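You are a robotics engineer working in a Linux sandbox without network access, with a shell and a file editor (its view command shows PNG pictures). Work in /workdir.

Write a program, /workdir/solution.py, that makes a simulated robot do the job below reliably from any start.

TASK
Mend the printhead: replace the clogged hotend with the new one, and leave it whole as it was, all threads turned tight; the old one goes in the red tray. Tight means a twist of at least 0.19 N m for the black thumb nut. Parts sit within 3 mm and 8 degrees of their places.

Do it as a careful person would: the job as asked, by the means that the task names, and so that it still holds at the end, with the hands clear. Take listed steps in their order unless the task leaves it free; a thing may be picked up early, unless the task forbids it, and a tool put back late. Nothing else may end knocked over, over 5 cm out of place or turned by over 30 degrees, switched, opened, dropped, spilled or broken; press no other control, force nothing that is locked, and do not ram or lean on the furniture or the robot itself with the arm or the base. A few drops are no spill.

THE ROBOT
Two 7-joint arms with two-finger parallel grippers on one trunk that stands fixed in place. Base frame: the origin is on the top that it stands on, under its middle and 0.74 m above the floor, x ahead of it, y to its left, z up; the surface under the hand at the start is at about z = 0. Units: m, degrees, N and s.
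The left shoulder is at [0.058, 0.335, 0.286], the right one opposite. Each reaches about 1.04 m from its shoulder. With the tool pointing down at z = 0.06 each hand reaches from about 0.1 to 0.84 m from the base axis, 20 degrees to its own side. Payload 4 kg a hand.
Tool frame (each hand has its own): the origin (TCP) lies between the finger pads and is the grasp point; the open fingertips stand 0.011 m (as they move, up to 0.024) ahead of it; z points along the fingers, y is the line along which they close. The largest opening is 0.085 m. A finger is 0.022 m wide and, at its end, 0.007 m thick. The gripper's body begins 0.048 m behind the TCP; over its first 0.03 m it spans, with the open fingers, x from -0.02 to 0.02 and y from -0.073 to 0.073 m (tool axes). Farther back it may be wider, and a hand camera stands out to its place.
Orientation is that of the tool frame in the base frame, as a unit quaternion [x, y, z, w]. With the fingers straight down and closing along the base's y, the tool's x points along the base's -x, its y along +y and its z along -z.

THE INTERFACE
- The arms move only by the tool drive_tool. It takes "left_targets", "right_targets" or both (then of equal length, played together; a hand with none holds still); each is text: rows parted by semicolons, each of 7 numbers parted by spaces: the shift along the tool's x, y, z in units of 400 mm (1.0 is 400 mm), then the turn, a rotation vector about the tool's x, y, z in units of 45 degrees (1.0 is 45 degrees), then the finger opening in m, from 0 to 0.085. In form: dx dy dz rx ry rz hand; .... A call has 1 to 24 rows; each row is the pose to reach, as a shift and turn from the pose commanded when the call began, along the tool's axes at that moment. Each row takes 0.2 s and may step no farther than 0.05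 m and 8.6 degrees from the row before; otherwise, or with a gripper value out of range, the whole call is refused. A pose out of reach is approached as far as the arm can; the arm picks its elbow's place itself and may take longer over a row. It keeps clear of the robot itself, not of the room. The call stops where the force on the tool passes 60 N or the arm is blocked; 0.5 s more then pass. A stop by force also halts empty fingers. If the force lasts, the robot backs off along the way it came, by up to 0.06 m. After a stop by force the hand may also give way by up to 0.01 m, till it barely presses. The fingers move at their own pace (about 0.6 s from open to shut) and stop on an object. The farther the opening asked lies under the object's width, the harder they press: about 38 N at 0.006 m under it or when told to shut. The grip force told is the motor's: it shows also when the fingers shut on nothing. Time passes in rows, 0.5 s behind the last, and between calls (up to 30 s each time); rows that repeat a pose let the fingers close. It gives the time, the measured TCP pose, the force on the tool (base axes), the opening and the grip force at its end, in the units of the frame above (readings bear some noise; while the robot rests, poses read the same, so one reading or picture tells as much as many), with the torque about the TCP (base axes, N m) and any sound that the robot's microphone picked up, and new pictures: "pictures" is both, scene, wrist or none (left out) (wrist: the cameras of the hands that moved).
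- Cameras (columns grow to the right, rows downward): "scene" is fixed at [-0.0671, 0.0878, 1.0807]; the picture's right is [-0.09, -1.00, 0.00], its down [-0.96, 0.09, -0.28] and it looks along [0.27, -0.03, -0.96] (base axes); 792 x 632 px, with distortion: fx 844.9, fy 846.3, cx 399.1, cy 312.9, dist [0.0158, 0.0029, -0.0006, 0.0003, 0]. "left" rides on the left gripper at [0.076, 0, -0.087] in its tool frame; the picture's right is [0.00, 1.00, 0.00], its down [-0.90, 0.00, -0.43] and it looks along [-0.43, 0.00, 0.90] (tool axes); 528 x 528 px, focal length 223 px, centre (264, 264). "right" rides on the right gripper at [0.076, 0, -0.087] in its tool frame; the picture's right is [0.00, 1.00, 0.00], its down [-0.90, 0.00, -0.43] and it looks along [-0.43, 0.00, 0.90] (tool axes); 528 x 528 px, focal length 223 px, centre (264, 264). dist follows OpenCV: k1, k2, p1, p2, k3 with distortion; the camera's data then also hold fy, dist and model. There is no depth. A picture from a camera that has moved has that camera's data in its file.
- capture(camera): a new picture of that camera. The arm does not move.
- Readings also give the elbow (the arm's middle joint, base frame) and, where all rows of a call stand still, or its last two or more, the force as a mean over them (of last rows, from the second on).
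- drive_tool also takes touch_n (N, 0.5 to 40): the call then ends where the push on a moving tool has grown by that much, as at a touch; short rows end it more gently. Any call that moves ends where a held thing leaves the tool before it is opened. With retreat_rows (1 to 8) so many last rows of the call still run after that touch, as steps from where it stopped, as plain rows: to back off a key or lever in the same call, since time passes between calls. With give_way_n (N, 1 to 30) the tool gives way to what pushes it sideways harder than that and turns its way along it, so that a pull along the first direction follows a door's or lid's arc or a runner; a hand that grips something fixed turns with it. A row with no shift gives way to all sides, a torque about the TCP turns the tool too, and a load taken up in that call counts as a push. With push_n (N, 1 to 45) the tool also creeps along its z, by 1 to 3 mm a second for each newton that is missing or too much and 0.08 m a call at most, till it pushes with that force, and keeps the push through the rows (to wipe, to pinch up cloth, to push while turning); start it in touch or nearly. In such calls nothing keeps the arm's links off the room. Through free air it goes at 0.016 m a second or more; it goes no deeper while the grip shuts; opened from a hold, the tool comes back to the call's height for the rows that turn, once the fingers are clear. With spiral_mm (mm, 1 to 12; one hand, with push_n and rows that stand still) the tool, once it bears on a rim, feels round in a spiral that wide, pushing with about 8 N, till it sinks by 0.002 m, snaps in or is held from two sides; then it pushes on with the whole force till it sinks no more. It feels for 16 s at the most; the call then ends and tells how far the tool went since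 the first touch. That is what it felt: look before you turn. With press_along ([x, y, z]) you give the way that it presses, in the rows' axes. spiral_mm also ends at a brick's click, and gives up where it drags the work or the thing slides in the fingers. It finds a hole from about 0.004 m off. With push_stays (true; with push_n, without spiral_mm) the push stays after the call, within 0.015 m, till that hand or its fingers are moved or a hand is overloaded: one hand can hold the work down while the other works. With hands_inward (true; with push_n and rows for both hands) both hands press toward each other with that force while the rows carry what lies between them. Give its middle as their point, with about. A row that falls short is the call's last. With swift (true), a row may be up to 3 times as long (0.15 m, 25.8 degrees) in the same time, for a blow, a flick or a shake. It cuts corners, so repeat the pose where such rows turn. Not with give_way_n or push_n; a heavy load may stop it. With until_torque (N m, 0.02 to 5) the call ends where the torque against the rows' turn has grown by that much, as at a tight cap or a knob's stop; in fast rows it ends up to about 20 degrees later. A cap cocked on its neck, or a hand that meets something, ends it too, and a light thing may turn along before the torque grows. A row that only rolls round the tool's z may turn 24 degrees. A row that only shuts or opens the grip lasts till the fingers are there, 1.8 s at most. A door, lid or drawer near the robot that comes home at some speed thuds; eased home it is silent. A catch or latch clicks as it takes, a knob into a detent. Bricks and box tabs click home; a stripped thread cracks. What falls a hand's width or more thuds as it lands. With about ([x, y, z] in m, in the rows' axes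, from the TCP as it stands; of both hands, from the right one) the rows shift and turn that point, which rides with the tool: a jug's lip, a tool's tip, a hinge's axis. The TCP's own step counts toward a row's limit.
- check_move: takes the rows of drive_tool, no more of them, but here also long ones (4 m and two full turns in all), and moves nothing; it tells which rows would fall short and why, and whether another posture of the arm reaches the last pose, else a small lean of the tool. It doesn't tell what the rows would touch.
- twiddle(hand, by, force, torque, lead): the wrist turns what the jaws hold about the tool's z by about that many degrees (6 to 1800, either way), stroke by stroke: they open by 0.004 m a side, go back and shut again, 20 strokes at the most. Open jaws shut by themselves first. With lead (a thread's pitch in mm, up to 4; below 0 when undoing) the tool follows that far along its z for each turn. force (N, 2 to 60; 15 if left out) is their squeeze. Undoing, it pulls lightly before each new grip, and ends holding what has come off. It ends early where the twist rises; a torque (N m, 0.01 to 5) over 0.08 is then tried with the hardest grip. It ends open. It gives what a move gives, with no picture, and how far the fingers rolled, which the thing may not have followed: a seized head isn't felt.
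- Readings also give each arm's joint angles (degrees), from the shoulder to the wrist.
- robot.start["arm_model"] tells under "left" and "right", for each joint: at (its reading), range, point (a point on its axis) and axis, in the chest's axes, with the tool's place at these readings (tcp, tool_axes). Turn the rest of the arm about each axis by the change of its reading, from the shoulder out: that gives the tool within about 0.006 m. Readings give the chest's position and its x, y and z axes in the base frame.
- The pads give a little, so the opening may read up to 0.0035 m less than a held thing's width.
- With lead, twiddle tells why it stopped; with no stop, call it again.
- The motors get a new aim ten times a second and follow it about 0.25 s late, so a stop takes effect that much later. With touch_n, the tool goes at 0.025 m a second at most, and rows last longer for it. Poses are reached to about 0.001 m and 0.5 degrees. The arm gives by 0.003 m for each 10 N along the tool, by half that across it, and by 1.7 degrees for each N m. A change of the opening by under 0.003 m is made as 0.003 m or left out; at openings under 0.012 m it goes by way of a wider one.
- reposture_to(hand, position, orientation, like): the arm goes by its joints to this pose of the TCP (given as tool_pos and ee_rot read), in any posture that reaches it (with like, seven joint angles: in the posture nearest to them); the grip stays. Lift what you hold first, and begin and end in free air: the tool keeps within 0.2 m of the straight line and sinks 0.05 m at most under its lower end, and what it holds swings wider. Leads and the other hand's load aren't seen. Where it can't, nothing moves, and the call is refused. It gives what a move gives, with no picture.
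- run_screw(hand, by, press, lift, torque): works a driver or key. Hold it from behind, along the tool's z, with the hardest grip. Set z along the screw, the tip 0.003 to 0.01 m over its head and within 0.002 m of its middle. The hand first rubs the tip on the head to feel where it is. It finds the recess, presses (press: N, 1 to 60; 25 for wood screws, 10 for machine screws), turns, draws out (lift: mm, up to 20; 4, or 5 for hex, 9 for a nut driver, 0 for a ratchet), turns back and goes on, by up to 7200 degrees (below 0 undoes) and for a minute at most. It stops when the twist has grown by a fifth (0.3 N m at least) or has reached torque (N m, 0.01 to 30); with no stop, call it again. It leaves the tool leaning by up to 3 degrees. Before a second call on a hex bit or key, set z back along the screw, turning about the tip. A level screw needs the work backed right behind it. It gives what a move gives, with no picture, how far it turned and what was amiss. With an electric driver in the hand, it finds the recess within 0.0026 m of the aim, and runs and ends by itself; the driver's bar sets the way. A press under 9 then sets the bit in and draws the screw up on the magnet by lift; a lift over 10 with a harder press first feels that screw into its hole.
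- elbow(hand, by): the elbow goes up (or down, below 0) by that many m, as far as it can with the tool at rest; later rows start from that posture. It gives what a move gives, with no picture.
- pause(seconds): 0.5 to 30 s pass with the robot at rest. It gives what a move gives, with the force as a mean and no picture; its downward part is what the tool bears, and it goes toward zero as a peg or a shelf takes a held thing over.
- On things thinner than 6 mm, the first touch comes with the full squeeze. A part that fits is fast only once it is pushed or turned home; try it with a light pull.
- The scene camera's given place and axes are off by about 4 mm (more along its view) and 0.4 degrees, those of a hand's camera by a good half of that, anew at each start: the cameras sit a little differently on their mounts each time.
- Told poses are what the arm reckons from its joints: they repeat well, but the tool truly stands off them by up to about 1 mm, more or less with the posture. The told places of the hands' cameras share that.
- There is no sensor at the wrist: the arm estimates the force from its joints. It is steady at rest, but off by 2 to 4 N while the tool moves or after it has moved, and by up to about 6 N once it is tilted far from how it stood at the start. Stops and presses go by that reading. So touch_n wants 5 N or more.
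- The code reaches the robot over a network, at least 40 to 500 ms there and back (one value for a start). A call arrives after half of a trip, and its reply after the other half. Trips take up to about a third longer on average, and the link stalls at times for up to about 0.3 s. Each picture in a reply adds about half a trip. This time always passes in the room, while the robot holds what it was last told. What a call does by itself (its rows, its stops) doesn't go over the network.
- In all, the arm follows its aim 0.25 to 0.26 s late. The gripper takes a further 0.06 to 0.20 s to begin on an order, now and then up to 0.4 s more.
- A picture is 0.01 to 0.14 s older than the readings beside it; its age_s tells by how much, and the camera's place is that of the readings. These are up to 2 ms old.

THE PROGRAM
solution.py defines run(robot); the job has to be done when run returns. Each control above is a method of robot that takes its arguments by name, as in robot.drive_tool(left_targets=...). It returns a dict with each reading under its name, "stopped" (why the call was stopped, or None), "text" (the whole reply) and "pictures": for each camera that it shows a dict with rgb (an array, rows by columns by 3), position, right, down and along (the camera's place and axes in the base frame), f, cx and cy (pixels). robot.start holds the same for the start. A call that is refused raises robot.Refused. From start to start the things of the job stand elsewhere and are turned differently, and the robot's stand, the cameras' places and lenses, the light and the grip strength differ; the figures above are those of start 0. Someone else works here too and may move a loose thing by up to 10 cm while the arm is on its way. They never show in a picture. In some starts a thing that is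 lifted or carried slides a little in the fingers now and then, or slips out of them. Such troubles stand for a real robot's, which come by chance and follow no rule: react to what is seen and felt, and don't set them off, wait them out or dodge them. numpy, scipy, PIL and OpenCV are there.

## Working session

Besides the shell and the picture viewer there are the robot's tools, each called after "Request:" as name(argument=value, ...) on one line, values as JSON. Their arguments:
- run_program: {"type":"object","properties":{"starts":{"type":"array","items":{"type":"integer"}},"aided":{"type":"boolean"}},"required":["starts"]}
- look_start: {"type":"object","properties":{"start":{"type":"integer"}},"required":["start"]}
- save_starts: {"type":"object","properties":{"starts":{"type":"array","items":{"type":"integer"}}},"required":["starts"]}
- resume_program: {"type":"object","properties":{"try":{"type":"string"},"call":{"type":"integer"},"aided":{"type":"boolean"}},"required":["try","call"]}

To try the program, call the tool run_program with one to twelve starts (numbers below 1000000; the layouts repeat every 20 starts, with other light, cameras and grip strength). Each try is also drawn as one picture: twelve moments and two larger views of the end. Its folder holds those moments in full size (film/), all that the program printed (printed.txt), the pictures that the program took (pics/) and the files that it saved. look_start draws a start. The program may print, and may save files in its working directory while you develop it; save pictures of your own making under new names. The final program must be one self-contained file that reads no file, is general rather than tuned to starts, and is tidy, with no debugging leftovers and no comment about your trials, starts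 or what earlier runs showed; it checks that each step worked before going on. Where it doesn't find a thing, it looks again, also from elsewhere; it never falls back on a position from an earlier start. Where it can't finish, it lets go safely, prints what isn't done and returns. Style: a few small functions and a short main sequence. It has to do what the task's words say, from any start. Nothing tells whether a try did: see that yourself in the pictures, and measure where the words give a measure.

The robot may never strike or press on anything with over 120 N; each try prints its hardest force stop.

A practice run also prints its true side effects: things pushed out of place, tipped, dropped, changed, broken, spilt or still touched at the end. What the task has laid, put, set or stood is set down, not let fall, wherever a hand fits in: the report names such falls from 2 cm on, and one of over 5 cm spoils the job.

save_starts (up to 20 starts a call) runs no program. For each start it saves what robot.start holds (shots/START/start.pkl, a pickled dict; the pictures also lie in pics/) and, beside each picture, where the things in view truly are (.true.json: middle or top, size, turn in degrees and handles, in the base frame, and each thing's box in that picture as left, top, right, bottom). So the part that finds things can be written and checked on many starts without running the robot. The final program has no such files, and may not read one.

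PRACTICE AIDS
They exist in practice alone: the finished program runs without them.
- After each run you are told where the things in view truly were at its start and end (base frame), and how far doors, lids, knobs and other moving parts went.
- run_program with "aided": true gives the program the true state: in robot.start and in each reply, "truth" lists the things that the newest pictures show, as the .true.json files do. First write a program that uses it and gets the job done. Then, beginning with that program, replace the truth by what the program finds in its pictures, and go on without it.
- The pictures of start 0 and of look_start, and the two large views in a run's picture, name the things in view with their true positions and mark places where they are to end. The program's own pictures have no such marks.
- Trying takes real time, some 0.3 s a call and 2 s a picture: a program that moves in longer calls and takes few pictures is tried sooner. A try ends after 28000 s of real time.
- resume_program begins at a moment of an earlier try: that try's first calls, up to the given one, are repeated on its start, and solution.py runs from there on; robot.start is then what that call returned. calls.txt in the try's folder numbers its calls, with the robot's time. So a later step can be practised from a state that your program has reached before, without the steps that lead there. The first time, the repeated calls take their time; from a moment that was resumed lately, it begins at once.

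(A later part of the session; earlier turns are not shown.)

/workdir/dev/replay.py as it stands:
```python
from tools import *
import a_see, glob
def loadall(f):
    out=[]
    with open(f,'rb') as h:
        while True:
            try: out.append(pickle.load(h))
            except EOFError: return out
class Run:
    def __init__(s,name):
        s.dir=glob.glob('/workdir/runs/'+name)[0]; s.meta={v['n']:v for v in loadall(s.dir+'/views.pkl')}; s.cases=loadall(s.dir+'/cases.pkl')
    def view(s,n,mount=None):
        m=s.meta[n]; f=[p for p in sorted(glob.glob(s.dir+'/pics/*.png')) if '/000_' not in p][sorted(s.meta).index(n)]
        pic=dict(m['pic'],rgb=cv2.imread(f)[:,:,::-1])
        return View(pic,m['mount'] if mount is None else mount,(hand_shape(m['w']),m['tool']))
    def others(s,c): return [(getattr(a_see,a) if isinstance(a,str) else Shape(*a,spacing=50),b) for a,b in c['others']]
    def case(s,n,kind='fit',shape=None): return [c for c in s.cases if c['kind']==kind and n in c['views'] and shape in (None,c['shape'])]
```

```bash
cd /workdir && sed -n 1,420p src/b_do.py
```

```text
# ---------------------------------------------------------------- parts

class Retry(Exception):
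    """A step went wrong in a way that a fresh attempt may mend."""


def require(condition, complaint):
    if not condition:
        raise Retry(complaint)


@dataclass(eq=False)
class Grip:
    """A way to hold a part: the fingers come along the frame's z and close along its y."""
    frame: np.ndarray
    width: int
    cost: int


def grips(at, width, yaws, rolls=(0,), cost=0):
    return [Grip(frame(np.multiply(at, MM), (0, roll, 0)) @ spin(yaw) @ DOWN, width, cost)
            for yaw in yaws for roll in rolls]


MAKESHIFT = 60  # the cost of a grip that will do for moving a part, but not for fitting it
NUT_GRIPS = grips((0, 0, 2), 25, range(0, 360, 15))
HOTEND_GRIPS = [*grips((0, 0, 0), 22, [90], range(0, 180, 15)),
                *grips((0, 0, 0), 22, [270], range(0, 180, 15), cost=8),
                *grips((0, 0, 0), 64, (0, 180), cost=MAKESHIFT)]
COVER_GRIPS = [*grips((0, 0, 13), 40, (0, 180)), *grips((0, 0, 16), 40, (90, 270), cost=MAKESHIFT),
               *grips((STUDS[0], 0, -8), 18, range(0, 360, 45), cost=MAKESHIFT),
               *grips((STUDS[1], 0, -8), 18, range(0, 360, 45), cost=MAKESHIFT)]
# How many mm the fingertips may stand aside of a grip's point and past it; the best come first.
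BITES = ((0, 7), (0, 4.5), (4, 7), (-4, 7), (5, 4), (-5, 4), (8, 2), (-8, 2))


@dataclass(eq=False)
class Part:
    name: str
    shape: Shape
    twin: tuple = (0, 0, 180)  # a turn that leaves its looks unchanged
    grips: list = None
    seat: tuple = None
    pose: np.ndarray = None  # where it was last
    known: bool = False  # whether it is still taken to be there

    def take_pose(self, pose):
        """Of the pose and its twin, adopt the more upright one, else the less turned one."""
        self.pose = max((pose, pose @ frame(turn=self.twin)),
                        key=lambda each: (round(each[2, 2], 3), each[:3, 0] @ self.pose[:3, 0]))
        self.known = True


# ---------------------------------------------------------------- arms

WITHIN_EASY_REACH = (0.3, 0, 0)  # of both arms


class Arm:
    """One arm with the pose that it was last told to take, and what it holds."""

    def __init__(self, robot, hand):
        self.robot, self.hand, self.reply = robot, hand, robot.start
        x, y, _ = robot.start["arm_model"][hand]["point"][0]
        self.shoulder = np.add(robot.start["chest position"], (x, y, 0))
        self.side = np.sign(y)
        self.aim, self.opening, self.mount = self.pose(), 85, None
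        self.held, self.hold = None, None

    def read(self, name):
        return self.reply[f"{self.hand}_{name}"]

    def pose(self):
        turn = Rotation.from_quat(self.read("ee_rot")).as_rotvec(degrees=True)
        return frame(self.read("tool_pos"), turn)

    def polar(self, pose):
        """A tool pose as bearing and distance from the shoulder, height, wrist roll and lean."""
        yaw, lean = split(pose @ DOWN)
        x, y, _ = pose[:3, 3] - self.shoulder
        bearing = np.degrees(np.arctan2(y, x))
        return np.array([bearing, np.hypot(x, y), pose[2, 3], wrap(yaw - bearing - 180), *lean])

    def placed(self, bearing, distance, height, roll, *lean):
        way = np.array([np.cos(np.radians(bearing)), np.sin(np.radians(bearing))])
        at = (*self.shoulder[:2] + distance * way, height)
        return tool(at, bearing + 180 + roll, lean or (0, 0, 0))

    def reaches(self, pose):
        """Whether the tool can take the pose and back away from it."""
        wrists = moved(pose, [(0, 0, -0.31), (0, 0, -0.37)])
        return all(0.265 < span < 0.715 for span in norm(wrists - self.shoulder, axis=1))

    def roll(self):
        """The wrist's roll, which may have gone past half a turn."""
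        joint = -self.side * self.read("joint angles")[6]
        return joint + wrap(self.polar(self.aim)[3] - joint)

    def effort(self, *poses):
        """A cost for rolling the wrist through the poses, above all toward the end of its range."""
        rolls = np.array([self.polar(pose)[3] for pose in poses])
        turns, rolls = abs(np.diff(rolls, prepend=self.roll())), abs(rolls)
        return sum(0.03 * (turns + rolls) + 0.02 * (rolls - 125).clip(0) ** 2)

    def path(self, start, goal, step, unwind=False):
        """Poses that swing round the shoulder. The wrist takes the short way, or it unwinds."""
        a, b = self.polar(start), self.polar(goal)
        a[3] = self.roll() if unwind else b[3] + wrap(a[3] - b[3])
        length = norm([np.radians(b[0] - a[0]) * max(a[1], b[1]), *(b - a)[1:3]])
        turn = abs((b - a)[[0, 3]].sum()) + norm((b - a)[4:])
        count = int(max(length / step, turn / 8)) + 1
        return [self.placed(*each) for each in np.linspace(a, b, count + 1)[1:]]

    def targets(self, poses):
        steps = inv(self.aim) @ poses
        turns = Rotation.from_matrix(steps[:, :3, :3]).as_rotvec(degrees=True)
        for before, turn in zip(turns, turns[1:]):
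            if norm(turn - before) > 180:
                turn *= 1 - 360 / norm(turn)
        rows = np.c_[steps[:, :3, 3] / 0.4, turns / 45, [self.opening * MM] * len(steps)]
        text = "; ".join(" ".join(f"{value:.6f}" for value in row) for row in rows)
        return {f"{self.hand}_targets": text}

    def can_take(self, pose):
        """Whether the arm, as the robot reckons it, can come down to the pose."""
        way = self.path(self.aim, raised(pose, 0.08), 0.04, unwind=True)[::-4][::-1]
        reply = self.robot.check_move(**self.targets([*way, pose]))
        short_rows = reply.get(f"{self.hand} hand would fall short", "").partition("(")[0]
        return all(int(row) < len(way) for row in re.findall(r"\d+", short_rows))

    def drive(self, poses, **options):
        """Pass through the poses. Tells whether the tool got to the last one unhindered."""
        for first in range(0, len(poses), 24):
            some = poses[first:first + 24]
            self.reply, self.aim = self.robot.drive_tool(**self.targets(some), **options), some[-1]
            stopped = self.reply["stopped"] or norm((self.pose() - self.aim)[:3, 3]) > 4 * MM
            if stopped or "push_n" in options:
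                self.aim = self.pose()
            if self.held:
                self.held.pose = self.pose() @ self.hold
                require(self.grips_something(), f"the {self.held.name} left the fingers")
            if stopped:
                return False
        return True

    def go(self, *stops, step=0.026, **options):
        legs = zip([self.aim, *stops], stops)
        return self.drive([pose for leg in legs for pose in self.path(*leg, step)], **options)

    def feel_to(self, goal, touch=7):
        """Go slowly and stop at a touch of so many N. Tells whether there was none."""
        return np.allclose(goal, self.aim) or self.go(goal, step=touch * 0.3 * MM, touch_n=touch)

    def set_opening(self, opening):
        if opening != self.opening:
            self.opening = opening
            self.drive([self.aim])

    def grips_something(self):
        return self.read("grip_width") > (self.opening + 2) * MM

    def raise_elbow(self):
        if abs(self.read("joint angles")[2]) > 30:
            self.reply = self.robot.elbow(hand=self.hand, by=0.3)

    def reposture(self, goal):
        """Take the pose, with the elbow straight up if there is a way to."""
        bearing, _, _, roll = -self.side * self.polar(goal)[:4]
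        try:
            self.reply = self.robot.reposture_to(
                hand=self.hand, position=goal[:3, 3].tolist(),
                orientation=Rotation.from_matrix(goal[:3, :3]).as_quat().tolist(),
                like=[bearing, 30, 0, 90, 0, 60, roll])
            self.aim = goal
        except self.robot.Refused:
            self.go(goal)

    def twiddle(self, by, force, torque):
        """Turn a nut on its thread until something stops that, and tell what did."""
        for _ in range(6):
            self.reply = self.robot.twiddle(hand=self.hand, by=by, force=force, torque=torque,
                                            lead=PITCH * by / abs(by))
            self.aim, self.opening = self.pose(), round(self.read("grip_width") / MM)
            if why := self.reply["text"].partition("stopped:")[2]:
                break
        self.opening -= SQUEEZE * ("still held" in why)
        return why


# ---------------------------------------------------------------- the bench

def around(place, radius):
    return norm(GRID[..., :2] - place[:2], axis=-1) < radius


def nearest(region, place):
    """The places of a region of the table, the nearest first."""
    return GRID[region][np.argsort(norm(GRID[region][:, :2] - place[:2], axis=1))]


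def surroundings(arms, *solids):
    """The robot's own foot, mast and arm bases, which are to be ignored in pictures."""
    return Shape(("hand", disc(120, (0, 80))), ("hand", box((-130, 73), both(28), (75, 116))),
                 ("hand", np.vstack([disc(60, [100]), disc(90, [700], -300)])),
                 *[("hand", disc(100, (-286, 50)) + arm.shoulder / MM) for arm in arms],
                 *[("hand", solid) for solid in solids], spacing=50)


class Bench:
    """What is known of the table and the parts on it, and moving and looking about there."""

    def __init__(self, robot):
        self.robot, self.rng, self.failures = robot, np.random.default_rng(0), 0
        self.arms = self.arm, self.idle = Arm(robot, "right"), Arm(robot, "left")
        self.surroundings = surroundings(self.arms)
        self.jig, self.tray = Part("printhead", HEAD), Part("red tray", TRAY)
        self.cover = Part("fan cover", COVER, grips=COVER_GRIPS, seat=COVER_SEAT)
        self.nuts = [Part("thumb nut", NUT, grips=NUT_GRIPS, seat=seat) for seat in NUT_SEATS]
        self.old = Part("clogged hotend", OLD_HOTEND, (0, 180, 0), HOTEND_GRIPS, HOTEND_SEAT)
        self.new = Part("new hotend", NEW_HOTEND, (0, 180, 0), HOTEND_GRIPS, HOTEND_SEAT)
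        self.parts = [self.jig, self.tray, self.cover, self.old, self.new, *self.nuts]
        self.room = np.full(GRID.shape[:2], -1.0)  # how far inside bare table each place lies
        self.wall = None  # its normal and its distance

    def whim(self):
        """A chance cost that makes a repeated attempt choose differently."""
        return self.rng.uniform(0, min(8 * self.failures, 40))

    def others(self, *parts):
        """Everything known but these parts, as (shape, pose) pairs."""
        known = [(part.shape, part.pose) for part in self.parts if part.known and part not in parts]
        return [(self.surroundings, np.eye(4)), *known]

    def seat(self, part):
        return self.jig.pose @ frame(np.multiply(part.seat, MM))

    def off_seat(self, part):
        return norm((part.pose - self.seat(part))[:3, 3])

    def view(self, arm, picture):
        """Make a view of a hand's picture, and note where it shows bare table."""
        hand = hand_shape(round(arm.read("grip_width") / MM)), arm.pose()
        view = View(picture, np.eye(4) if arm.mount is None else arm.mount, hand)
        for part in self.parts:
            if part.known:
                gone = view.sample(view.bare, moved(part.pose, part.shape.points))
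                part.known = gone.mean() < 0.5
        self.add_ground(view.sample(view.bare, GRID))
        return view

    def add_ground(self, region):
        """Note more of the table as free of unknown things, leaving out stray specks."""
        pieces, _ = ndimage.label(region | (self.room > 0))
        free = (pieces > 0) & (np.bincount(pieces.ravel())[pieces] > 200)
        inside, outside = map(ndimage.distance_transform_edt, (free, ~free))
        self.room = (inside - outside) * CELL

    def look(self):
        hand = self.arm.hand
        return self.view(self.arm, self.robot.capture(camera=hand)["pictures"][hand])

    def find_wall(self):
        """Take the table's edge behind the jig for a wall, with room for what may jut from it."""
        table, (across, middle) = GRID[self.room > 0], self.jig.pose[:3, [1, 3]].T
        normals = spin(np.arange(-8, 9))[:, :3, :3] @ across * np.sign(across @ middle)
        normal = normals[((table - middle) @ normals.T).max(0).argmin()]
        self.wall = normal, np.percentile(table @ normal, 99.8) - 0.06

    def before_wall(self, points):
        normal, distance = self.wall
        return distance - points @ normal

    def gaps(self, points, *ignored):
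        """How far points are from everything but the table top. Whatever is neither bare table
        nor a known thing is taken for a steep heap, at most as high as the leaflet."""
        room = ndimage.map_coordinates(self.room, (points - GRID[0, 0]).T[:2] / CELL, order=1)
        gaps = [np.maximum((2 * room + points[:, 2]) / np.sqrt(5), points[:, 2] - 0.28)]
        gaps += [shape.distance(moved(inv(pose), points)) for shape, pose in self.others(*ignored)]
        return np.min([*gaps, self.before_wall(points)], axis=0)

    def load(self, *openings):
        """Points on the hand, also with these openings, and on what it holds, in tool axes."""
        arm = self.arm
        held = [moved(arm.hold, arm.held.shape.points)] if arm.held else []
        return np.vstack([hand_shape(each).points for each in {arm.opening, *openings}] + held)

    def clear_height(self, pose, opening):
        """The least height, from the pose's own up, at which the hand and its load are clear."""
        points = moved(pose, self.load(opening)) - (0, 0, pose[2, 3])
        for height in np.arange(pose[2, 3], 0.35, 8 * MM):
            lifted = points + (0, 0, height)
            points = points[np.minimum(self.gaps(lifted), lifted[:, 2]) < 12 * MM]
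            if not len(points):
                return height
        return max(pose[2, 3], 0.35)

    def travel(self, goal, opening=None):
        """Go to the pose over whatever is in the way; an arm that is held up turns back."""
        arm, opening = self.arm, opening or self.arm.opening
        route = [arm.aim, *arm.path(arm.aim, goal, 0.015 if arm.held else 0.025, unwind=True)]
        heights = ndimage.maximum_filter1d([self.clear_height(pose, opening) for pose in route], 3)
        stops = [raised(pose, z - pose[2, 3]) for pose, z in zip(route, heights)]
        require(arm.feel_to(stops[0], 15), "the hand was held down")
        arm.set_opening(opening)
        if not arm.go(*stops):
            arm.go(*stops[norm(stops - arm.aim, axis=(1, 2)).argmin()::-1])
            raise Retry("the arm was held up on its way")
        arm.raise_elbow()
        require(arm.feel_to(goal, 15), "the hand met something")

    def easy_ground(self, reach=0.66):
        """Where the working hand can turn all round."""
        region = around(self.arm.shoulder, reach) & ~around(self.arm.shoulder, 0.28)
        region &= ~around(self.idle.shoulder, 0.18) & ~around(np.zeros(2), 0.19)
        return region & (GRID[..., 0] > 0.05) & (self.before_wall(GRID) > 0.13)

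    def withdraw(self):
        """Fold the working arm up beside its own base."""
        arm = self.arm
        self.travel(arm.placed(arm.polar(arm.aim)[0], 0.18, 0.4, np.clip(arm.roll(), -130, 130)))

    def make_way(self, places):
        """Swing the idle arm outward till it is clear of the places, or as far as there is room."""
        idle, swing = self.idle, [self.idle.aim]
        bearing, *folded = idle.polar(idle.aim)
        while norm(places - swing[-1][:2, 3], axis=1).min() < 0.3 and idle.side * bearing < 100:
            bearing += 5 * idle.side
            if self.before_wall(idle.placed(bearing, *folded)[:3, 3]) < 0.11:
                break
            swing.append(idle.placed(bearing, *folded))
        idle.drive(swing[1:])

    def choose_arm(self, *poses):
        """Put the arm to work that best reaches the jig and these poses; the other makes way."""
        places = np.array([self.jig.pose, self.jig.pose, *poses])[:, :2, 3]

        def strain(arm):
            spans = norm(places - arm.shoulder[:2], axis=1)
            hemmed_in = 1.5 * (self.before_wall(arm.shoulder) < 0.35)
            return sum(((spans - 0.49) / 0.2) ** 4) + hemmed_in + self.whim() / 6

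        if strain(self.idle) + (self.arm.mount is not None) * 2 < strain(self.arm):
            self.withdraw()
            self.arm, self.idle = self.idle, self.arm
        self.make_way(places)
        if self.arm.mount is None and self.jig.known:
            require(self.inspect(self.jig, self.jig.pose[:3, 3]), "the printhead is not in view")

    def look_round(self, place, height):
        """Three views of a place, between which nothing but the wrist turns."""
        arm = self.arm
        spot = nearest(self.easy_ground(0.7 - 0.4 * height), place)[0]
        bearing, distance = arm.polar(frame(spot) @ DOWN)[:2]
        rolls = np.copysign(115, arm.roll()) * np.array([1, 0, -1])
        height = max(self.clear_height(arm.placed(bearing, distance, height, roll), 85)
                     for roll in range(-120, 121, 20)) + 0.02
        self.travel(arm.placed(bearing, distance, height, rolls[0]), 85)
        views = []
        for roll in rolls:
            arm.reposture(arm.placed(bearing, distance, height, roll))
            views.append(self.look())
        return views

    def inspect(self, part, place):
        """Look closely whether the part is at the place, and how it lies; if it is, give the
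        views. The first such look of a hand also shows how its camera sits on its mount."""
        views = self.look_round(place, max(place[2] + 0.05, part.shape.radius))
        shape, others = part.shape, self.others(part)
        pose, _ = hunt(shape, views, others, around(place, 0.02 + shape.radius))
        if any(shape.tumbles):
            pose, match = measure(shape, pose, views, others)
        else:
            told, mount_slack = views[0].pose, np.repeat([3, 0.3], 3) * (self.arm.mount is None)
            pose, match = fit(shape, pose, views, others, 5 * LEVEL, mount_slack)
            if self.arm.mount is None and match > GOOD_MATCH:
                self.arm.mount = inv(told) @ views[0].pose
        part.known = match > shape.least_match
        if not part.known:
            return None
        part.take_pose(pose)
        flat = moved(inv(pose), GRID.reshape(-1, 3) + (0, 0, pose[2, 3]))
        self.add_ground(shape.distance(flat).reshape(self.room.shape) < 12 * MM)
        return views

    def search(self, part):
        """Look for a part from above where it was last, then from other places."""
        place = last = part.pose[:3, 3]
        untried = around(last, 0.6)
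        for _ in range(3):
            views = self.look_round(place, 0.26)
            for reach in (0.18, 0.35, 0.6):
                region = untried & around(last, reach) & (self.room > -part.shape.radius)
                guess, score = hunt(part.shape, views, self.others(part), region)
                if score > 0.1 and (region & around(guess[:3, 3], CELL)).any():
                    self.choose_arm(guess)
                    if close_views := self.inspect(part, guess[:3, 3]):
                        return close_views
                    untried &= ~around(guess[:3, 3], 0.02 + part.shape.radius)
            place = self.rng.choice(GRID[(self.room > 0.06) & around(self.jig.pose[:3, 3], 0.3)])
        raise Retry(f"the {part.name} is nowhere to be seen")

    def refit(self, part):
        """Measure a known part anew in one picture from where the hand is."""
        lies_flat = abs(tilt(part.pose) - 90) > 89
        pose, match = fit(part.shape, part.pose, [self.look()], self.others(part),
                          (6, 6, 0.5, 0, 0, 6) if lies_flat else (3, 3, 0.5, 3, 3, 3))
        part.known = match > GOOD_MATCH
        require(part.known, f"the {part.name} is not where it should be")
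        part.pose = pose


# ---------------------------------------------------------------- handling

def grip_options(bench, part, fitting):
    """The ways to grasp a part within reach: cost, grip, and tool pose in the part's frame."""
    for grip, pitch in product(part.grips, range(-180, 180, 6)):
        local = grip.frame @ frame(turn=(0, pitch, 0))
        pose, askew = part.pose @ local, tilt(local @ DOWN)
```

```bash
cd /workdir && sed -n 421,900p src/b_do.py
```

```text
        if tilt(pose @ DOWN) < 50 and bench.arm.reaches(pose):
            onward = [bench.seat(part) @ local] if fitting and askew < 1 else []
            cost = askew + 0.5 * tilt(pose @ DOWN) + 60 * abs(pose[2, 1])
            cost += bench.arm.effort(pose, *onward) + bench.whim()
            for rank, (aside, depth) in enumerate(BITES):
                bite = frame(np.multiply((aside, 0, depth - fingertip(grip.width)), MM))
                flaw = MAKESHIFT if askew > 1 or aside else grip.cost
                yield cost + flaw + 3 * rank, grip, local @ bite


def plan_grip(bench, part, fitting):
    """The best of those ways, once the cost of coming close to other things is added."""
    best, least = None, np.inf
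    for cost, grip, local in sorted(grip_options(bench, part, fitting), key=lambda one: one[0]):
        if cost >= least:
            break
        shut, wide = [moved(local, hand_shape(grip.width + k).points) for k in (4, PLAY)]
        approach = [wide - back * local[:3, 2] for back in (0, 0.02, 0.045)]
        points = moved(part.pose, np.vstack([shut, *approach]))
        if points[:, 2].min() > 0.5 * MM and part.shape.distance(shut).min() > 0.5 * MM:
            gap = min(bench.gaps(points, part).min() / MM, 6)
            cost += 2 * (6 - gap) ** 2
            if gap > -6 and cost < least and bench.arm.can_take(part.pose @ local):
                best, least = (grip, local), cost
    part.known = best is not None
    require(best, f"the fingers cannot get at the {part.name}")
    return best


def grasp(bench, part, *bound_for):
    """Close the fingers on a part. Tells whether it is then held squarely enough to be fitted."""
    bench.choose_arm(*[each.pose for each in (part, *bound_for)])
    arm = bench.arm
    for distance in (0.045, 0.025):
        grip, local = plan_grip(bench, part, bench.jig in bound_for and part.shape is not NUT)
        bench.travel(part.pose @ local @ frame((0, 0, -distance)), grip.width + PLAY)
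        bench.refit(part)
    arm.feel_to(part.pose @ local)
    part.known = False
    require(norm((arm.pose() - part.pose @ local)[:3, 3]) < 3.5 * MM, "the fingers met something")
    if arm.reply["stopped"]:
        arm.go(raised(arm.aim, MM))
    arm.held, arm.hold = part, inv(arm.pose()) @ part.pose
    arm.hold[1, 3] = inv(local)[1, 3]  # the closing fingers centre it
    arm.set_opening(grip.width - SQUEEZE)
    return grip.cost < MAKESHIFT and tilt(local @ DOWN) < 1 and norm(local[:2, 3]) < MM


def holds_fast(arm):
    """Whether what is held withstands a light pull."""
    start = arm.aim
    arm.go(raised(start, 5 * MM), step=MM, touch_n=10)
    return arm.pose()[2, 3] < start[2, 3] + 2.5 * MM and arm.go(start)


def release(bench):
    """Let go of what is held and back away from it."""
    arm = bench.arm
    arm.held.known = True
    opening = min(arm.opening + SQUEEZE + PLAY, 85) if arm.grips_something() else arm.opening
    arm.held = None
    arm.set_opening(opening)
    arm.go(arm.aim @ frame((0, 0, -0.035)), step=0.01)


def plan_set_down(bench, spots):
    """A tool pose that stands the held part on one of the spots, as upright as can be."""
    arm, load = bench.arm, bench.load(bench.arm.opening + SQUEEZE + PLAY)
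    yaw, lean = split(inv(arm.hold) @ DOWN)
    for most, spot in product((56, 50, 44, 38, 25, 0), spots):
        upright = tool((0, 0, 0), yaw, lean * min(1, most / max(norm(lean), 1e-6)))
        across, options = np.cross((0, 0, 1), spot - arm.shoulder), []
        for turn, ease in product(range(0, 360, 15), (0, 12, -12, 24, -24) if spot[2] else [0]):
            pose = frame(turn=ease * across / norm(across)) @ spin(turn) @ upright
            pose[:3, 3] = spot - (*(pose @ arm.hold)[:2, 3], moved(pose, load)[:, 2].min())
            drop = moved(pose @ arm.hold, arm.held.shape.points)[:, 2].min() - spot[2]
            if arm.reaches(pose) and drop < 10 * MM:
                options.append((arm.effort(pose) + 3 * abs(ease) + bench.whim(), pose))
        for _, pose in sorted(options, key=lambda one: one[0]):
            if bench.gaps(moved(raised(pose, 14 * MM), load)).min() > 12 * MM and arm.can_take(pose):
                return pose
    raise Retry("there is no room to set the part down")


def set_down(bench, spots):
    """Lower the held part onto one of the spots, and see how it has come to rest."""
    arm, part, pose = bench.arm, bench.arm.held, plan_set_down(bench, spots)
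    bench.travel(raised(pose, 14 * MM))
    for _ in range(2):
        arm.feel_to(raised(pose, -6 * MM))
        if arm.pose()[2, 3] < pose[2, 3] + 5 * MM:
            break
    release(bench)
    require(bench.inspect(part, part.pose[:3, 3]), f"the {part.name} has rolled away")


def park(bench):
    """Set the held part down on bare table close by, unless it is stuck."""
    part, region = bench.arm.held, bench.easy_ground()
    if bench.off_seat(part) < 20 * MM and holds_fast(bench.arm):
        release(bench)
        part.known = False
        raise Retry(f"the {part.name} does not lift off")
    for other in bench.parts:
        if not other.known and other is not part:
            region &= ~around(other.pose[:3, 3], 0.13 + other.shape.radius)
    spots = GRID[::2, ::2][region[::2, ::2]]
    cramped = (part.shape.radius + 0.04 - bench.gaps(spots + (0, 0, 5 * MM))).clip(0)
    costs = norm(spots - (part.pose[:3, 3] + WITHIN_EASY_REACH) / 2, axis=1) + 10 * cramped
    set_down(bench, spots[np.argsort(costs)[:400:20]])


def fetch(bench, part):
    """Pick a part up ready for fitting; one that lies badly is first stood upright."""
    for _ in range(4):
        if grasp(bench, part, bench.jig):
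            return
        park(bench)
    raise Retry(f"the {part.name} will not stand upright")


def line_up(bench, height):
    """Bring the held part over its seat, measuring the jig and the part in the same picture.
    Gives the tool pose that seats it."""
    arm, part, jig = bench.arm, bench.arm.held, bench.jig
    lean = 0 if part.shape is NUT else 4

    def seating():
        return bench.seat(part) @ inv(arm.hold)

    bench.travel(raised(seating(), height + 5 * MM))
    for _ in range(2):
        views = [bench.look()]
        pose, match = fit(part.shape, part.pose, views, bench.others(), (1, 1, 3, lean, lean, 2))
        require(match > GOOD_MATCH, f"the {part.name} has shifted in the fingers")
        arm.hold = inv(arm.pose()) @ pose
        jig.pose, _ = fit(JIG, jig.pose, views, [*bench.others(jig), (part.shape, pose)], 2 * LEVEL)
        arm.go(raised(seating(), height), step=2 * MM)
    return seating()


def check_seat(bench, part):
    """Make sure by a close look that the part is within 3 mm and 8 degrees of its place."""
    jig, views = bench.jig, bench.look_round(bench.seat(part)[:3, 3], 0.11)
    jig.pose, _ = fit(JIG, jig.pose, views, bench.others(jig), 2 * LEVEL)
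    part.pose, match = fit(part.shape, bench.seat(part), views, bench.others(part), (3,) * 6)
    part.known = match > part.shape.least_match and bench.off_seat(part) < 3 * MM \
        and tilt(part.pose) < 8
    require(part.known, f"the {part.name} is not in its place")
    part.pose = bench.seat(part)


def start_thread(bench, nut):
    """Set the held nut on its stud and turn it under a light push until the thread catches."""
    arm = bench.arm
    arm.hold = arm.hold @ spin(arm.polar(bench.seat(nut) @ inv(arm.hold))[3] - 110)
    arm.feel_to(raised(line_up(bench, 13 * MM), 2 * MM))
    arm.drive(arm.aim @ spin(np.arange(20, 221, 20)), push_n=4)
    require(holds_fast(arm), "the nut did not catch its thread")


# ---------------------------------------------------------------- the steps

def survey(bench):
    """Find the printhead, and the leaflet and the wall that stand in the way behind it."""
    jig, pictures = bench.jig, bench.robot.start["pictures"]
    views = [View(pictures["scene"]), *(bench.view(arm, pictures[arm.hand]) for arm in bench.arms)]
    jig.pose, _ = hunt(HEAD, views, bench.others(), GRID[..., 0] > 0)
    bench.add_ground(views[0].sample(views[0].bare, GRID))
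    bench.find_wall()
    for bench.arm, bench.idle in (bench.arms[::-1], bench.arms):
        bench.withdraw()
    bench.choose_arm()
    views += bench.look_round(jig.pose[:3, 3], 0.26)
    others = [*bench.others(), (HEAD, jig.pose)]
    pose, _ = hunt(LEAFLET, views, others, around(jig.pose[:3, 3], 0.5))
    pose, _ = fit(LEAFLET, pose, views, others, (20, 20, 0, 0, 0, 5))
    bench.surroundings = surroundings(
        bench.arms, *[moved(pose, corners * MM) / MM for _, corners in LEAFLET.solids])


def measure_printhead(bench):
    """Fix the printhead's place and direction. From here on its parts are followed singly."""
    jig, views = bench.jig, bench.search(bench.jig)
    jig.pose, _ = likeliest(HEAD, [(jig.pose @ spin(yaw), 1) for yaw in (0, 180)], views, [])
    jig.shape = JIG
    bench.find_wall()
    for part in (bench.cover, bench.old, *bench.nuts):
        part.pose, part.known = bench.seat(part), True
    bench.tray.pose = bench.new.pose = jig.pose  # the search for these begins here


def take_off(bench, part):
    """Take a nut or the cover off the printhead and leave it on the table."""
    if bench.gaps(np.array([(*part.pose[:2, 3], 2 * MM)]), part)[0] > 0:
        return
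    grasp(bench, part)
    if part.shape is NUT and bench.off_seat(part) < 9 * MM:
        why = bench.arm.twiddle(-1800, force=30, torque=0.6)
        require("come off" in why, "the nut does not come off")
    park(bench)


def scrap(bench, part):
    """Lay a part in the red tray."""
    tray, floor = bench.tray, [(0, 0, 4 * MM)]

    def inside():
        return (abs((inv(tray.pose) @ part.pose)[:3, 3]) < (0.05, 0.05, 0.02)).all()

    if not inside():
        grasp(bench, part, tray)
        bench.travel(raised(plan_set_down(bench, moved(tray.pose, floor)), 0.04))
        bench.refit(tray)
        set_down(bench, moved(tray.pose, floor))
    require(inside(), f"the {part.name} is not in the tray")


def put_on(bench, part, height):
    """Lower a part into its seat from that height, feeling for the way in where it catches."""
    fetch(bench, part)
    arm, goal = bench.arm, line_up(bench, height)
    for _ in range(3):
        arm.feel_to(raised(arm.aim, goal[2, 3] - arm.aim[2, 3] - 4 * MM))
        if arm.pose()[2, 3] < goal[2, 3] + 3 * MM:
            break
        arm.drive([arm.aim] * 3, push_n=8, spiral_mm=3)
    require(arm.pose()[2, 3] < goal[2, 3] + 5 * MM, f"the {part.name} does not go home")
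    release(bench)
    check_seat(bench, part)


def screw_on(bench, nut):
    """Run a nut down its stud and tighten it, with a wide margin over the 0.19 N m asked for."""
    fetch(bench, nut)
    if bench.off_seat(nut) > 9 * MM or not holds_fast(bench.arm):
        start_thread(bench, nut)
    why = bench.arm.twiddle(1800, force=15, torque=0.3)
    slipped_at = re.search(r"at about ([\d.]+) N m", why)
    require("rose" in why or slipped_at and float(slipped_at[1]) > 0.25, "the nut is not tight")
    bench.arm.twiddle(60, force=15, torque=0.4)
    release(bench)
    check_seat(bench, nut)


def stand_down(bench):
    """Get the hand clear. What could not be put aside is first rested on whatever lies below."""
    if not attempt(bench, Bench.withdraw) and bench.arm.held:
        with suppress(Retry, bench.robot.Refused):
            bench.arm.feel_to(raised(bench.arm.aim, -bench.arm.aim[2, 3]))
            release(bench)
            bench.withdraw()


def attempt(bench, step, *arguments):
    """Carry a step out, starting it afresh when it goes wrong. Tells whether it worked."""
    for bench.failures in range(10):
        try:
            if bench.arm.held and bench.arm.grips_something():
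                park(bench)
            bench.arm.held = None
            for part in bench.parts if arguments else []:
                if not part.known:
                    bench.search(part)
            step(bench, *arguments)
            return True
        except (Retry, bench.robot.Refused) as trouble:
            print(f"Trouble: {trouble}.")
    return False


def run(robot):
    bench = Bench(robot)
    steps = [("look over the table", survey), ("find the printhead", measure_printhead),
             *[("take a thumb nut off", take_off, nut) for nut in bench.nuts],
             ("take the fan cover off", take_off, bench.cover),
             ("lay the clogged hotend in the red tray", scrap, bench.old),
             ("put the new hotend in", put_on, bench.new, 15 * MM),
             ("put the fan cover back", put_on, bench.cover, 50 * MM),
             *[("screw a thumb nut on tight", screw_on, nut) for nut in bench.nuts]]
    while steps and attempt(bench, *steps[0][1:]):
        steps.pop(0)
    stand_down(bench)
    left = "; ".join(words for words, *_ in steps)
    print(f"Not done: {left}." if steps else "The printhead is mended.")
```

```bash
cd /workdir && cat dev/t5.py dev/t6.py dev/t4.py dev/ed.py; cat dev/lg dev/lj; cat src/z_dev.py; ls; ls runs* tries* 2>/dev/null | tail -30
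```

```text
from t6 import *
import glob
r=Run('016_start50')
B=[b for b in loadall(r.dir+'/bench.pkl') if b['t']<930][-1]; b=bench_at(r,B,10)
c=[c for c in r.cases if c['shape']=='LEAFLET' and c['kind']=='fit'][0]; print(c['out'][0][:3,3]*1e3, split(c['out'][0])[0], c['out'][1])
g,l=plan_grip(b,b.cover,True); a=b.arm; a.aim=b.cover.pose@l; a.held=b.cover; a.hold=inv(l); b.cover.known=False; a.opening=31
goal=raised(b.seat(b.cover)@l,.055); a.roll=lambda:a.polar(a.aim)[3]
route=[a.aim,*a.path(a.aim,goal,.015,unwind=True)]
print([tuple(np.int32(np.r_[p[:2,3],b.clear_height(p,31)]*1e3).tolist()) for p in route])
for n in sorted(glob.glob('/workdir/runs/01[56]*')):
    r=Run(n.split('/')[-1]); c=[c for c in r.cases if c['shape']=='LEAFLET' and c['kind']=='fit'][0]; T=start_truth(int(n.split('start')[1])%20)['leaflet']; T[2,3]=0
    print(n[-7:],err(c['out'][0],T)[[0,1,5]],'%.2f'%c['out'][1],end=' | ')
from replay import *
exec(open('/workdir/src/b_do.py').read())
class R:
    def check_move(s,**k): s.n+=1; return {}
def bench_at(run,B,layout):
    r=R(); r.n=0; r.start=pickle.load(open(f'/workdir/shots/{layout}/start.pkl','rb')); b=Bench(r)
    b.room=B['room']/500; b.surroundings=Shape(*B['sur'],spacing=50); b.jig.shape=JIG
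    for p,(q,k) in zip(b.parts,B['parts']): p.pose,p.known=q,k
    if B['hand']=='left': b.arm,b.idle=b.idle,b.arm
    b.arm.aim=B['aim']; b.arm.roll=lambda: b.arm.polar(B['aim'])[3]; b.find_wall(); return b
if __name__=='__main__':
  for name in sys.argv[1:]:
    r=Run(name)
    for B in loadall(r.dir+'/bench.pkl')[::2]:
        b=bench_at(r,B,int(name.split('start')[1])%20); p=b.parts[B['part']]; t=time.time()
        g,l=plan_grip(b,p,False)
        gap=b.gaps(moved(p.pose@l,hand_shape(g.width+PLAY).points),p).min()
        print(round(B['t']),p.name,'w%d askew %.0f'%(g.width,tilt(l@DOWN)),(inv(l)@g.frame)[:3,3]*1e3,'gap %.1f cpu %.1f chk %d'%(gap*1e3,time.time()-t,b.robot.n))
from replay import *
r=Run(sys.argv[1]); last=None
for n,m in sorted(r.meta.items()):
    for t in m['truth'] or []:
        if t['name']==sys.argv[2]:
            cur=(t['centre'],t['yaw'],t['tilt'])
            if cur!=last: print('seen before at',globals().get('pn'),'now',n,cur)
            last=cur; pn=n
def edit(path,*pairs):
    s=open(path).read()
    for a,b in zip(pairs[::2],pairs[1::2]):
        assert s.count(a)==1,(s.count(a),a)
        s=s.replace(a,b)
    open(path,'w').write(s)
def between(path,a,b,new):
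    s=open(path).read(); i=s.index(a); j=s.index(b,i) if b else len(s)
    open(path,'w').write(s[:i]+new+s[j:])
A,B,Z='/workdir/src/a_see.py','/workdir/src/b_do.py','/workdir/src/z_dev.py'
#!/bin/sh
# lg run from to [pattern]
awk -v a=$2 -v b=$3 '$1>=a && $1<=b' /workdir/runs/$1/log.txt | grep -E "${4:-.}" | grep -v -E ' repo |   alt| plan_| release$| grasp | park$| line_up$' | sed -e 's/ j \[[^]]*\]//' -e 's/  */ /g' -e 's/stopped in row/@/' -e 's/(right hand)//' -e 's/(left hand)//' | cut -c1-170
#!/bin/sh
awk -v a=$2 -v b=$3 '$1>=a && $1<=b' /workdir/runs/$1/log.txt | grep -E "${4:-.}" | grep -v -E '   alt| plan_|hunt| repo ' | sed -e 's/  */ /g' -e 's/[a-z]* hand out of reach, approached as far as the arm can//' -e 's/(1 is at the shoulder)//' -e 's/hardest press of base, trunk or arm so far: [0-9]* N//' -e 's/stops so far: [0-9]*, the hardest at [0-9]* N//' -e 's/ F \[[^]]*\]//' -e 's/[a-z]* hand would fall short//' -e 's/the arm would meet//' -e 's/  */ /g' | uniq -f1 | cut -c1-160


# ======== development harness ========
import pickle, builtins, time as _time, traceback, os
np.set_printoptions(suppress=True, precision=1, linewidth=200)
_T = {}
def LOG(*a):
    with open('log.txt', 'a') as f: builtins.print('%6.1f' % _T.get('t', 0), *a, file=f)
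def print(*a):
    LOG('PRINT', *a); builtins.print('%.0f' % _T.get('t', 0), *a)
def P(p): return '(%.1f %.1f %.1f y%.0f t%.1f)' % (*p[:3, 3] * 1e3, np.degrees(np.arctan2(p[1, 0], p[0, 0])), min(tilt(p), 999))
_SN = {id(v): k for k, v in list(globals().items()) if isinstance(v, Shape)}
_TN = dict(COVER='fan cover', NUT='black thumb nut', OLD_HOTEND='clogged hotend', NEW_HOTEND='new hotend', TRAY='red tray')
def TR(shape, pose):
    c = [t for t in _T.get('truth') or [] if t['name'] == _TN.get(_SN[id(shape)]) and 'centre' in t]
    if not c: return ''
    t = min(c, key=lambda t: norm(t['centre'] - pose[:3, 3]))
    return 'TRUE %s y%d t%d' % (np.array(t['centre']) * 1e3, t['yaw'], t['tilt'])
class _Robot:
    def __init__(s, r): s.r, s.start, s.Refused, s.n = r, r.start, r.Refused, 0
    def __getattr__(s, name):
        def call(**kw):
            s.n += 1
            key = [k for k in kw if k.endswith('_targets')]
            if key and len(kw) == 1 and _T.get('g', 0) > 15 and kw[key[0]].count(';') > 6 and _T['rng'].random() < DROP and _T.setdefault('drops', 0) < MAXDROP:
                _T['drops'] += 1; rows = kw[key[0]].split(';'); k = _T['rng'].integers(3, len(rows)); w = float(rows[0].split()[-1])
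                s.r.drive_tool(**{key[0]: ';'.join(rows[:k])}); s.r.drive_tool(**{key[0]: '0 0 0 0 0 0 %f' % min(w + .02, .085)})
                r = s.r.drive_tool(**{key[0]: '0 0 -0.05 0 0 0 %f; 0 0 -0.05 0 0 0 %f' % (min(w + .02, .085), w)}); s.n += 2; _T['t'] = r['t']; _T['g'] = 0
                r['stopped'] = 'practice drop'; LOG('   #%d PRACTICE DROP' % s.n, np.array(r[key[0][:-8] + '_tool_pos']) * 1e3); return r
            try: r = getattr(s.r, name)(**kw)
            except s.Refused as e: LOG('REFUSED', name, e); raise
            _T['t'] = r.get('t', _T.get('t', 0))
            if r.get('truth'): _T['truth'] = r['truth']
            if name == 'capture':
                for p in r['pictures'].values(): p['n'] = s.n
            elif name == 'check_move': LOG('   chk', r['text'][:150])
            else:
                h = kw.get('hand') or ('left' if 'left_targets' in kw else 'right')
                _T['g'] = r[h + '_grasp_force']
                ex = [l[:170] for l in r['text'].split('\n') if not l.startswith(('left_', 'right_', 'chest', 't:')) and 'joints allow' not in l]
                ex = [l.replace('the force on the tool changed by as much as was asked', 'TOUCH').split('; the commanded')[0] for l in ex]
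                LOG('   #%d' % s.n, name[:4], h[0], len(kw.get(h + '_targets', '').split(';')), *['%s=%s' % i for i in kw.items() if i[0] in ('touch_n', 'push_n', 'spiral_mm', 'by')],
                    np.array(r[h + '_tool_pos']) * 1e3, 'F', np.round(r[h + '_ft_force']).astype(int), 'w%.1f' % (r[h + '_grip_width'] * 1e3), 'g%.0f' % r[h + '_grasp_force'], 'j', np.round(r[h + '_joint angles']).astype(int), *ex)
            return r
        return call
_vi = View.__init__
def _view_init(s, picture, mount=np.eye(4), hand=None):
    _vi(s, picture, mount, hand); s.n = picture.get('n', 0)
    if s.n:
        w = round(2 * abs(hand[0].solids[0][1][:, 1]).min())
        with open('views.pkl', 'ab') as f: pickle.dump(dict(n=s.n, pic={k: v for k, v in picture.items() if k != 'rgb'}, mount=mount, w=w, tool=hand[1], truth=_T.get('truth')), f)
View.__init__ = _view_init
def _rec(kind, **d):
    with open('cases.pkl', 'ab') as f: pickle.dump(dict(kind=kind, t=_T.get('t', 0), **d), f)
_fit, _hunt = fit, hunt
def fit(shape, pose, views, others, slack, camera_slack=(0,) * 6):
    r = _fit(shape, pose, views, others, slack, camera_slack)
    if np.max(slack) < 15: LOG('  fit', _SN[id(shape)], [v.n for v in views], P(pose), '->', P(r[0]), 'm%.2f' % r[1], TR(shape, r[0]))
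    else: LOG('     alt', P(r[0]), 'm%.2f' % r[1])
    _rec('fit', shape=_SN[id(shape)], pose=pose, views=[v.n for v in views], others=_O(others), slack=slack, out=r)
    return r
def hunt(shape, views, others, region):
    r = _hunt(shape, views, others, region)
    LOG('  hunt', _SN[id(shape)], [v.n for v in views], P(r[0]), 's%.2f' % r[1], TR(shape, r[0]))
    _rec('hunt', shape=_SN[id(shape)], views=[v.n for v in views], others=_O(others), region=np.packbits(region), out=r)
    return r
_measure = measure
def measure(shape, pose, views, others):
    r = _measure(shape, pose, views, others)
    LOG('  measure', _SN[id(shape)], [v.n for v in views], P(r[0]), 'm%.2f' % r[1], TR(shape, r[0]))
    return r
def _O(others): return [(_SN.get(id(a), a.solids), b) for a, b in others]
def _trace(name):
    f = globals()[name]
    def g(*a, **k):
        LOG(name, *[x.name for x in a if isinstance(x, Part)]); t = _time.process_time(); r = f(*a, **k)
        if name == 'plan_grip': LOG('  grip w%d askew %.0f lean %.0f bite %s cpu %.1f' % (r[0].width, tilt(r[1] @ DOWN), tilt(a[1].pose @ r[1] @ DOWN), (inv(r[1]) @ r[0].frame)[:3, 3] * 1e3, _time.process_time() - t))
        if name == 'plan_set_down': LOG('  down', P(r @ a[0].arm.hold), 'lean %.0f cpu %.1f' % (tilt(r @ DOWN), _time.process_time() - t))
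        if name == 'plan_grip':
            b = a[0]
            with open('bench.pkl', 'ab') as h: pickle.dump(dict(t=_T.get('t', 0), part=b.parts.index(a[1]), k=k, room=np.int8(np.clip(b.room * 500, -127, 127)), parts=[(p.pose, p.known) for p in b.parts], sur=b.surroundings.solids, hand=b.arm.hand, aim=b.arm.aim, daring=b.failures, wall=b.wall), h)
        if name == 'attempt': LOG('  wall', a[0].wall[0] * 100, round(a[0].wall[1], 3))
        if name == 'attempt': cv2.imwrite('room.png', np.uint8(np.clip(128 + a[0].room * 600 + 40 * np.sign(a[0].room), 0, 255))[::-1, ::-1])
        return r
    globals()[name] = g
for _n in ('attempt', 'plan_grip', 'plan_set_down', 'grasp', 'release', 'park', 'line_up', 'take_off', 'scrap', 'put_on', 'screw_on'): _trace(_n)
_run = run
def run(robot):
    _T['rng'] = np.random.default_rng(int(robot.start['pictures']['scene']['rgb'].sum()))
    try: MAIN(_Robot(robot))
    except Exception: LOG(traceback.format_exc()); builtins.print(traceback.format_exc()[-600:])
MAIN, DROP, MAXDROP = _run, 0, 5
build.sh
dev
mont.py
pics
runs
shots
show_truth.py
solution.py
src
start0
v
009_start9
010_start1
010_start6
010_start7
010_start9
011_start19
011_start2
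011_start7
012_start18
012_start3
012_start8
013_start3
014_start18
014_start3
014_start8
015_start25
015_start30
015_start32
015_start34
015_start37
015_start38
016_start21
016_start24
016_start26
016_start29
016_start31
016_start33
016_start35
016_start50
016_start58
```

```bash
cd /workdir/dev && for r in ../runs/01[56]*; do n=$(basename $r); echo $n $(python3 t4.py $n leaflet | wc -l) $(python3 t4.py $n leaflet | sed -n '1p;$p' | sed 's/seen before at//'); done; python3 t5.py | head -2; cat replay.py
```

```text
015_start25 1 None now 10 ([0.602, 0.011, 0.133], -142.0, 0) None now 10 ([0.602, 0.011, 0.133], -142.0, 0)
015_start30 1 None now 10 ([0.542, 0.054, 0.133], -142.0, 0) None now 10 ([0.542, 0.054, 0.133], -142.0, 0)
015_start32 1 None now 10 ([0.484, 0.144, 0.133], -75.0, 0) None now 10 ([0.484, 0.144, 0.133], -75.0, 0)
015_start34 1 None now 9 ([0.5, 0.094, 0.133], -99.0, 0) None now 9 ([0.5, 0.094, 0.133], -99.0, 0)
015_start37 1 None now 10 ([0.397, 0.07, 0.133], -54.0, 0) None now 10 ([0.397, 0.07, 0.133], -54.0, 0)
015_start38 1 None now 10 ([0.44, 0.071, 0.133], -40.0, 0) None now 10 ([0.44, 0.071, 0.133], -40.0, 0)
016_start21 1 None now 12 ([0.478, 0.088, 0.133], -34.0, 0) None now 12 ([0.478, 0.088, 0.133], -34.0, 0)
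016_start24 1 None now 9 ([0.488, 0.015, 0.133], -152.0, 0) None now 9 ([0.488, 0.015, 0.133], -152.0, 0)
016_start26 1 None now 10 ([0.52, 0.186, 0.133], -92.0, 0) None now 10 ([0.52, 0.186, 0.133], -92.0, 0)
016_start29 1 None now 12 ([0.59, 0.038, 0.133], -141.0, 0) None now 12 ([0.59, 0.038, 0.133], -141.0, 0)
016_start31 1 None now 9 ([0.489, 0.108, 0.133], -75.0, 0) None now 9 ([0.489, 0.108, 0.133], -75.0, 0)
016_start33 1 None now 11 ([0.521, -0.037, 0.133], -138.0, 0) None now 11 ([0.521, -0.037, 0.133], -138.0, 0)
016_start35 1 None now 10 ([0.494, -0.005, 0.133], -129.0, 0) None now 10 ([0.494, -0.005, 0.133], -129.0, 0)
016_start50 2 None now 11 ([0.542, 0.054, 0.133], -142.0, 0) 260 now 299 ([0.656, 0.118, 0.133], -163.0, 0)
016_start58 1 None now 11 ([0.44, 0.071, 0.133], -40.0, 0) None now 11 ([0.44, 0.071, 0.133], -40.0, 0)
[541.22  51.82   0.  ] -141.65125844298984 0.3871308096635485
[(270, -141, 63), (279, -130, 106), (288, -119, 117), (297, -108, 119), (305, -97, 122), (313, -85, 117), (320, -74, 128), (327, -62, 203), (333, -50, 189), (339, -38, 184), (345, -26, 179), (350, -15, 166), (355, -3, 153), (359, 8, 140), (363, 20, 134), (366, 32, 121), (369, 44, 108), (372, 56, 95), (374, 68, 98), (376, 80, 100), (377, 92, 103), (378, 103, 106), (379, 115, 109), (379, 126, 112), (379, 137, 114), (379, 149, 117), (378, 160, 120), (377, 170, 131), (376, 181, 134), (374, 192, 129)]
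from tools import *
import a_see, glob
def loadall(f):
    out=[]
    with open(f,'rb') as h:
        while True:
            try: out.append(pickle.load(h))
            except EOFError: return out
class Run:
    def __init__(s,name):
        s.dir=glob.glob('/workdir/runs/'+name)[0]; s.meta={v['n']:v for v in loadall(s.dir+'/views.pkl')}; s.cases=loadall(s.dir+'/cases.pkl')
    def view(s,n,mount=None):
        m=s.meta[n]; f=[p for p in sorted(glob.glob(s.dir+'/pics/*.png')) if '/000_' not in p][sorted(s.meta).index(n)]
        pic=dict(m['pic'],rgb=cv2.imread(f)[:,:,::-1])
        return View(pic,m['mount'] if mount is None else mount,(hand_shape(m['w']),m['tool']))
    def others(s,c): return [(getattr(a_see,a) if isinstance(a,str) else Shape(*a,spacing=50),b) for a,b in c['others']]
    def case(s,n,kind='fit',shape=None): return [c for c in s.cases if c['kind']==kind and n in c['views'] and shape in (None,c['shape'])]
```

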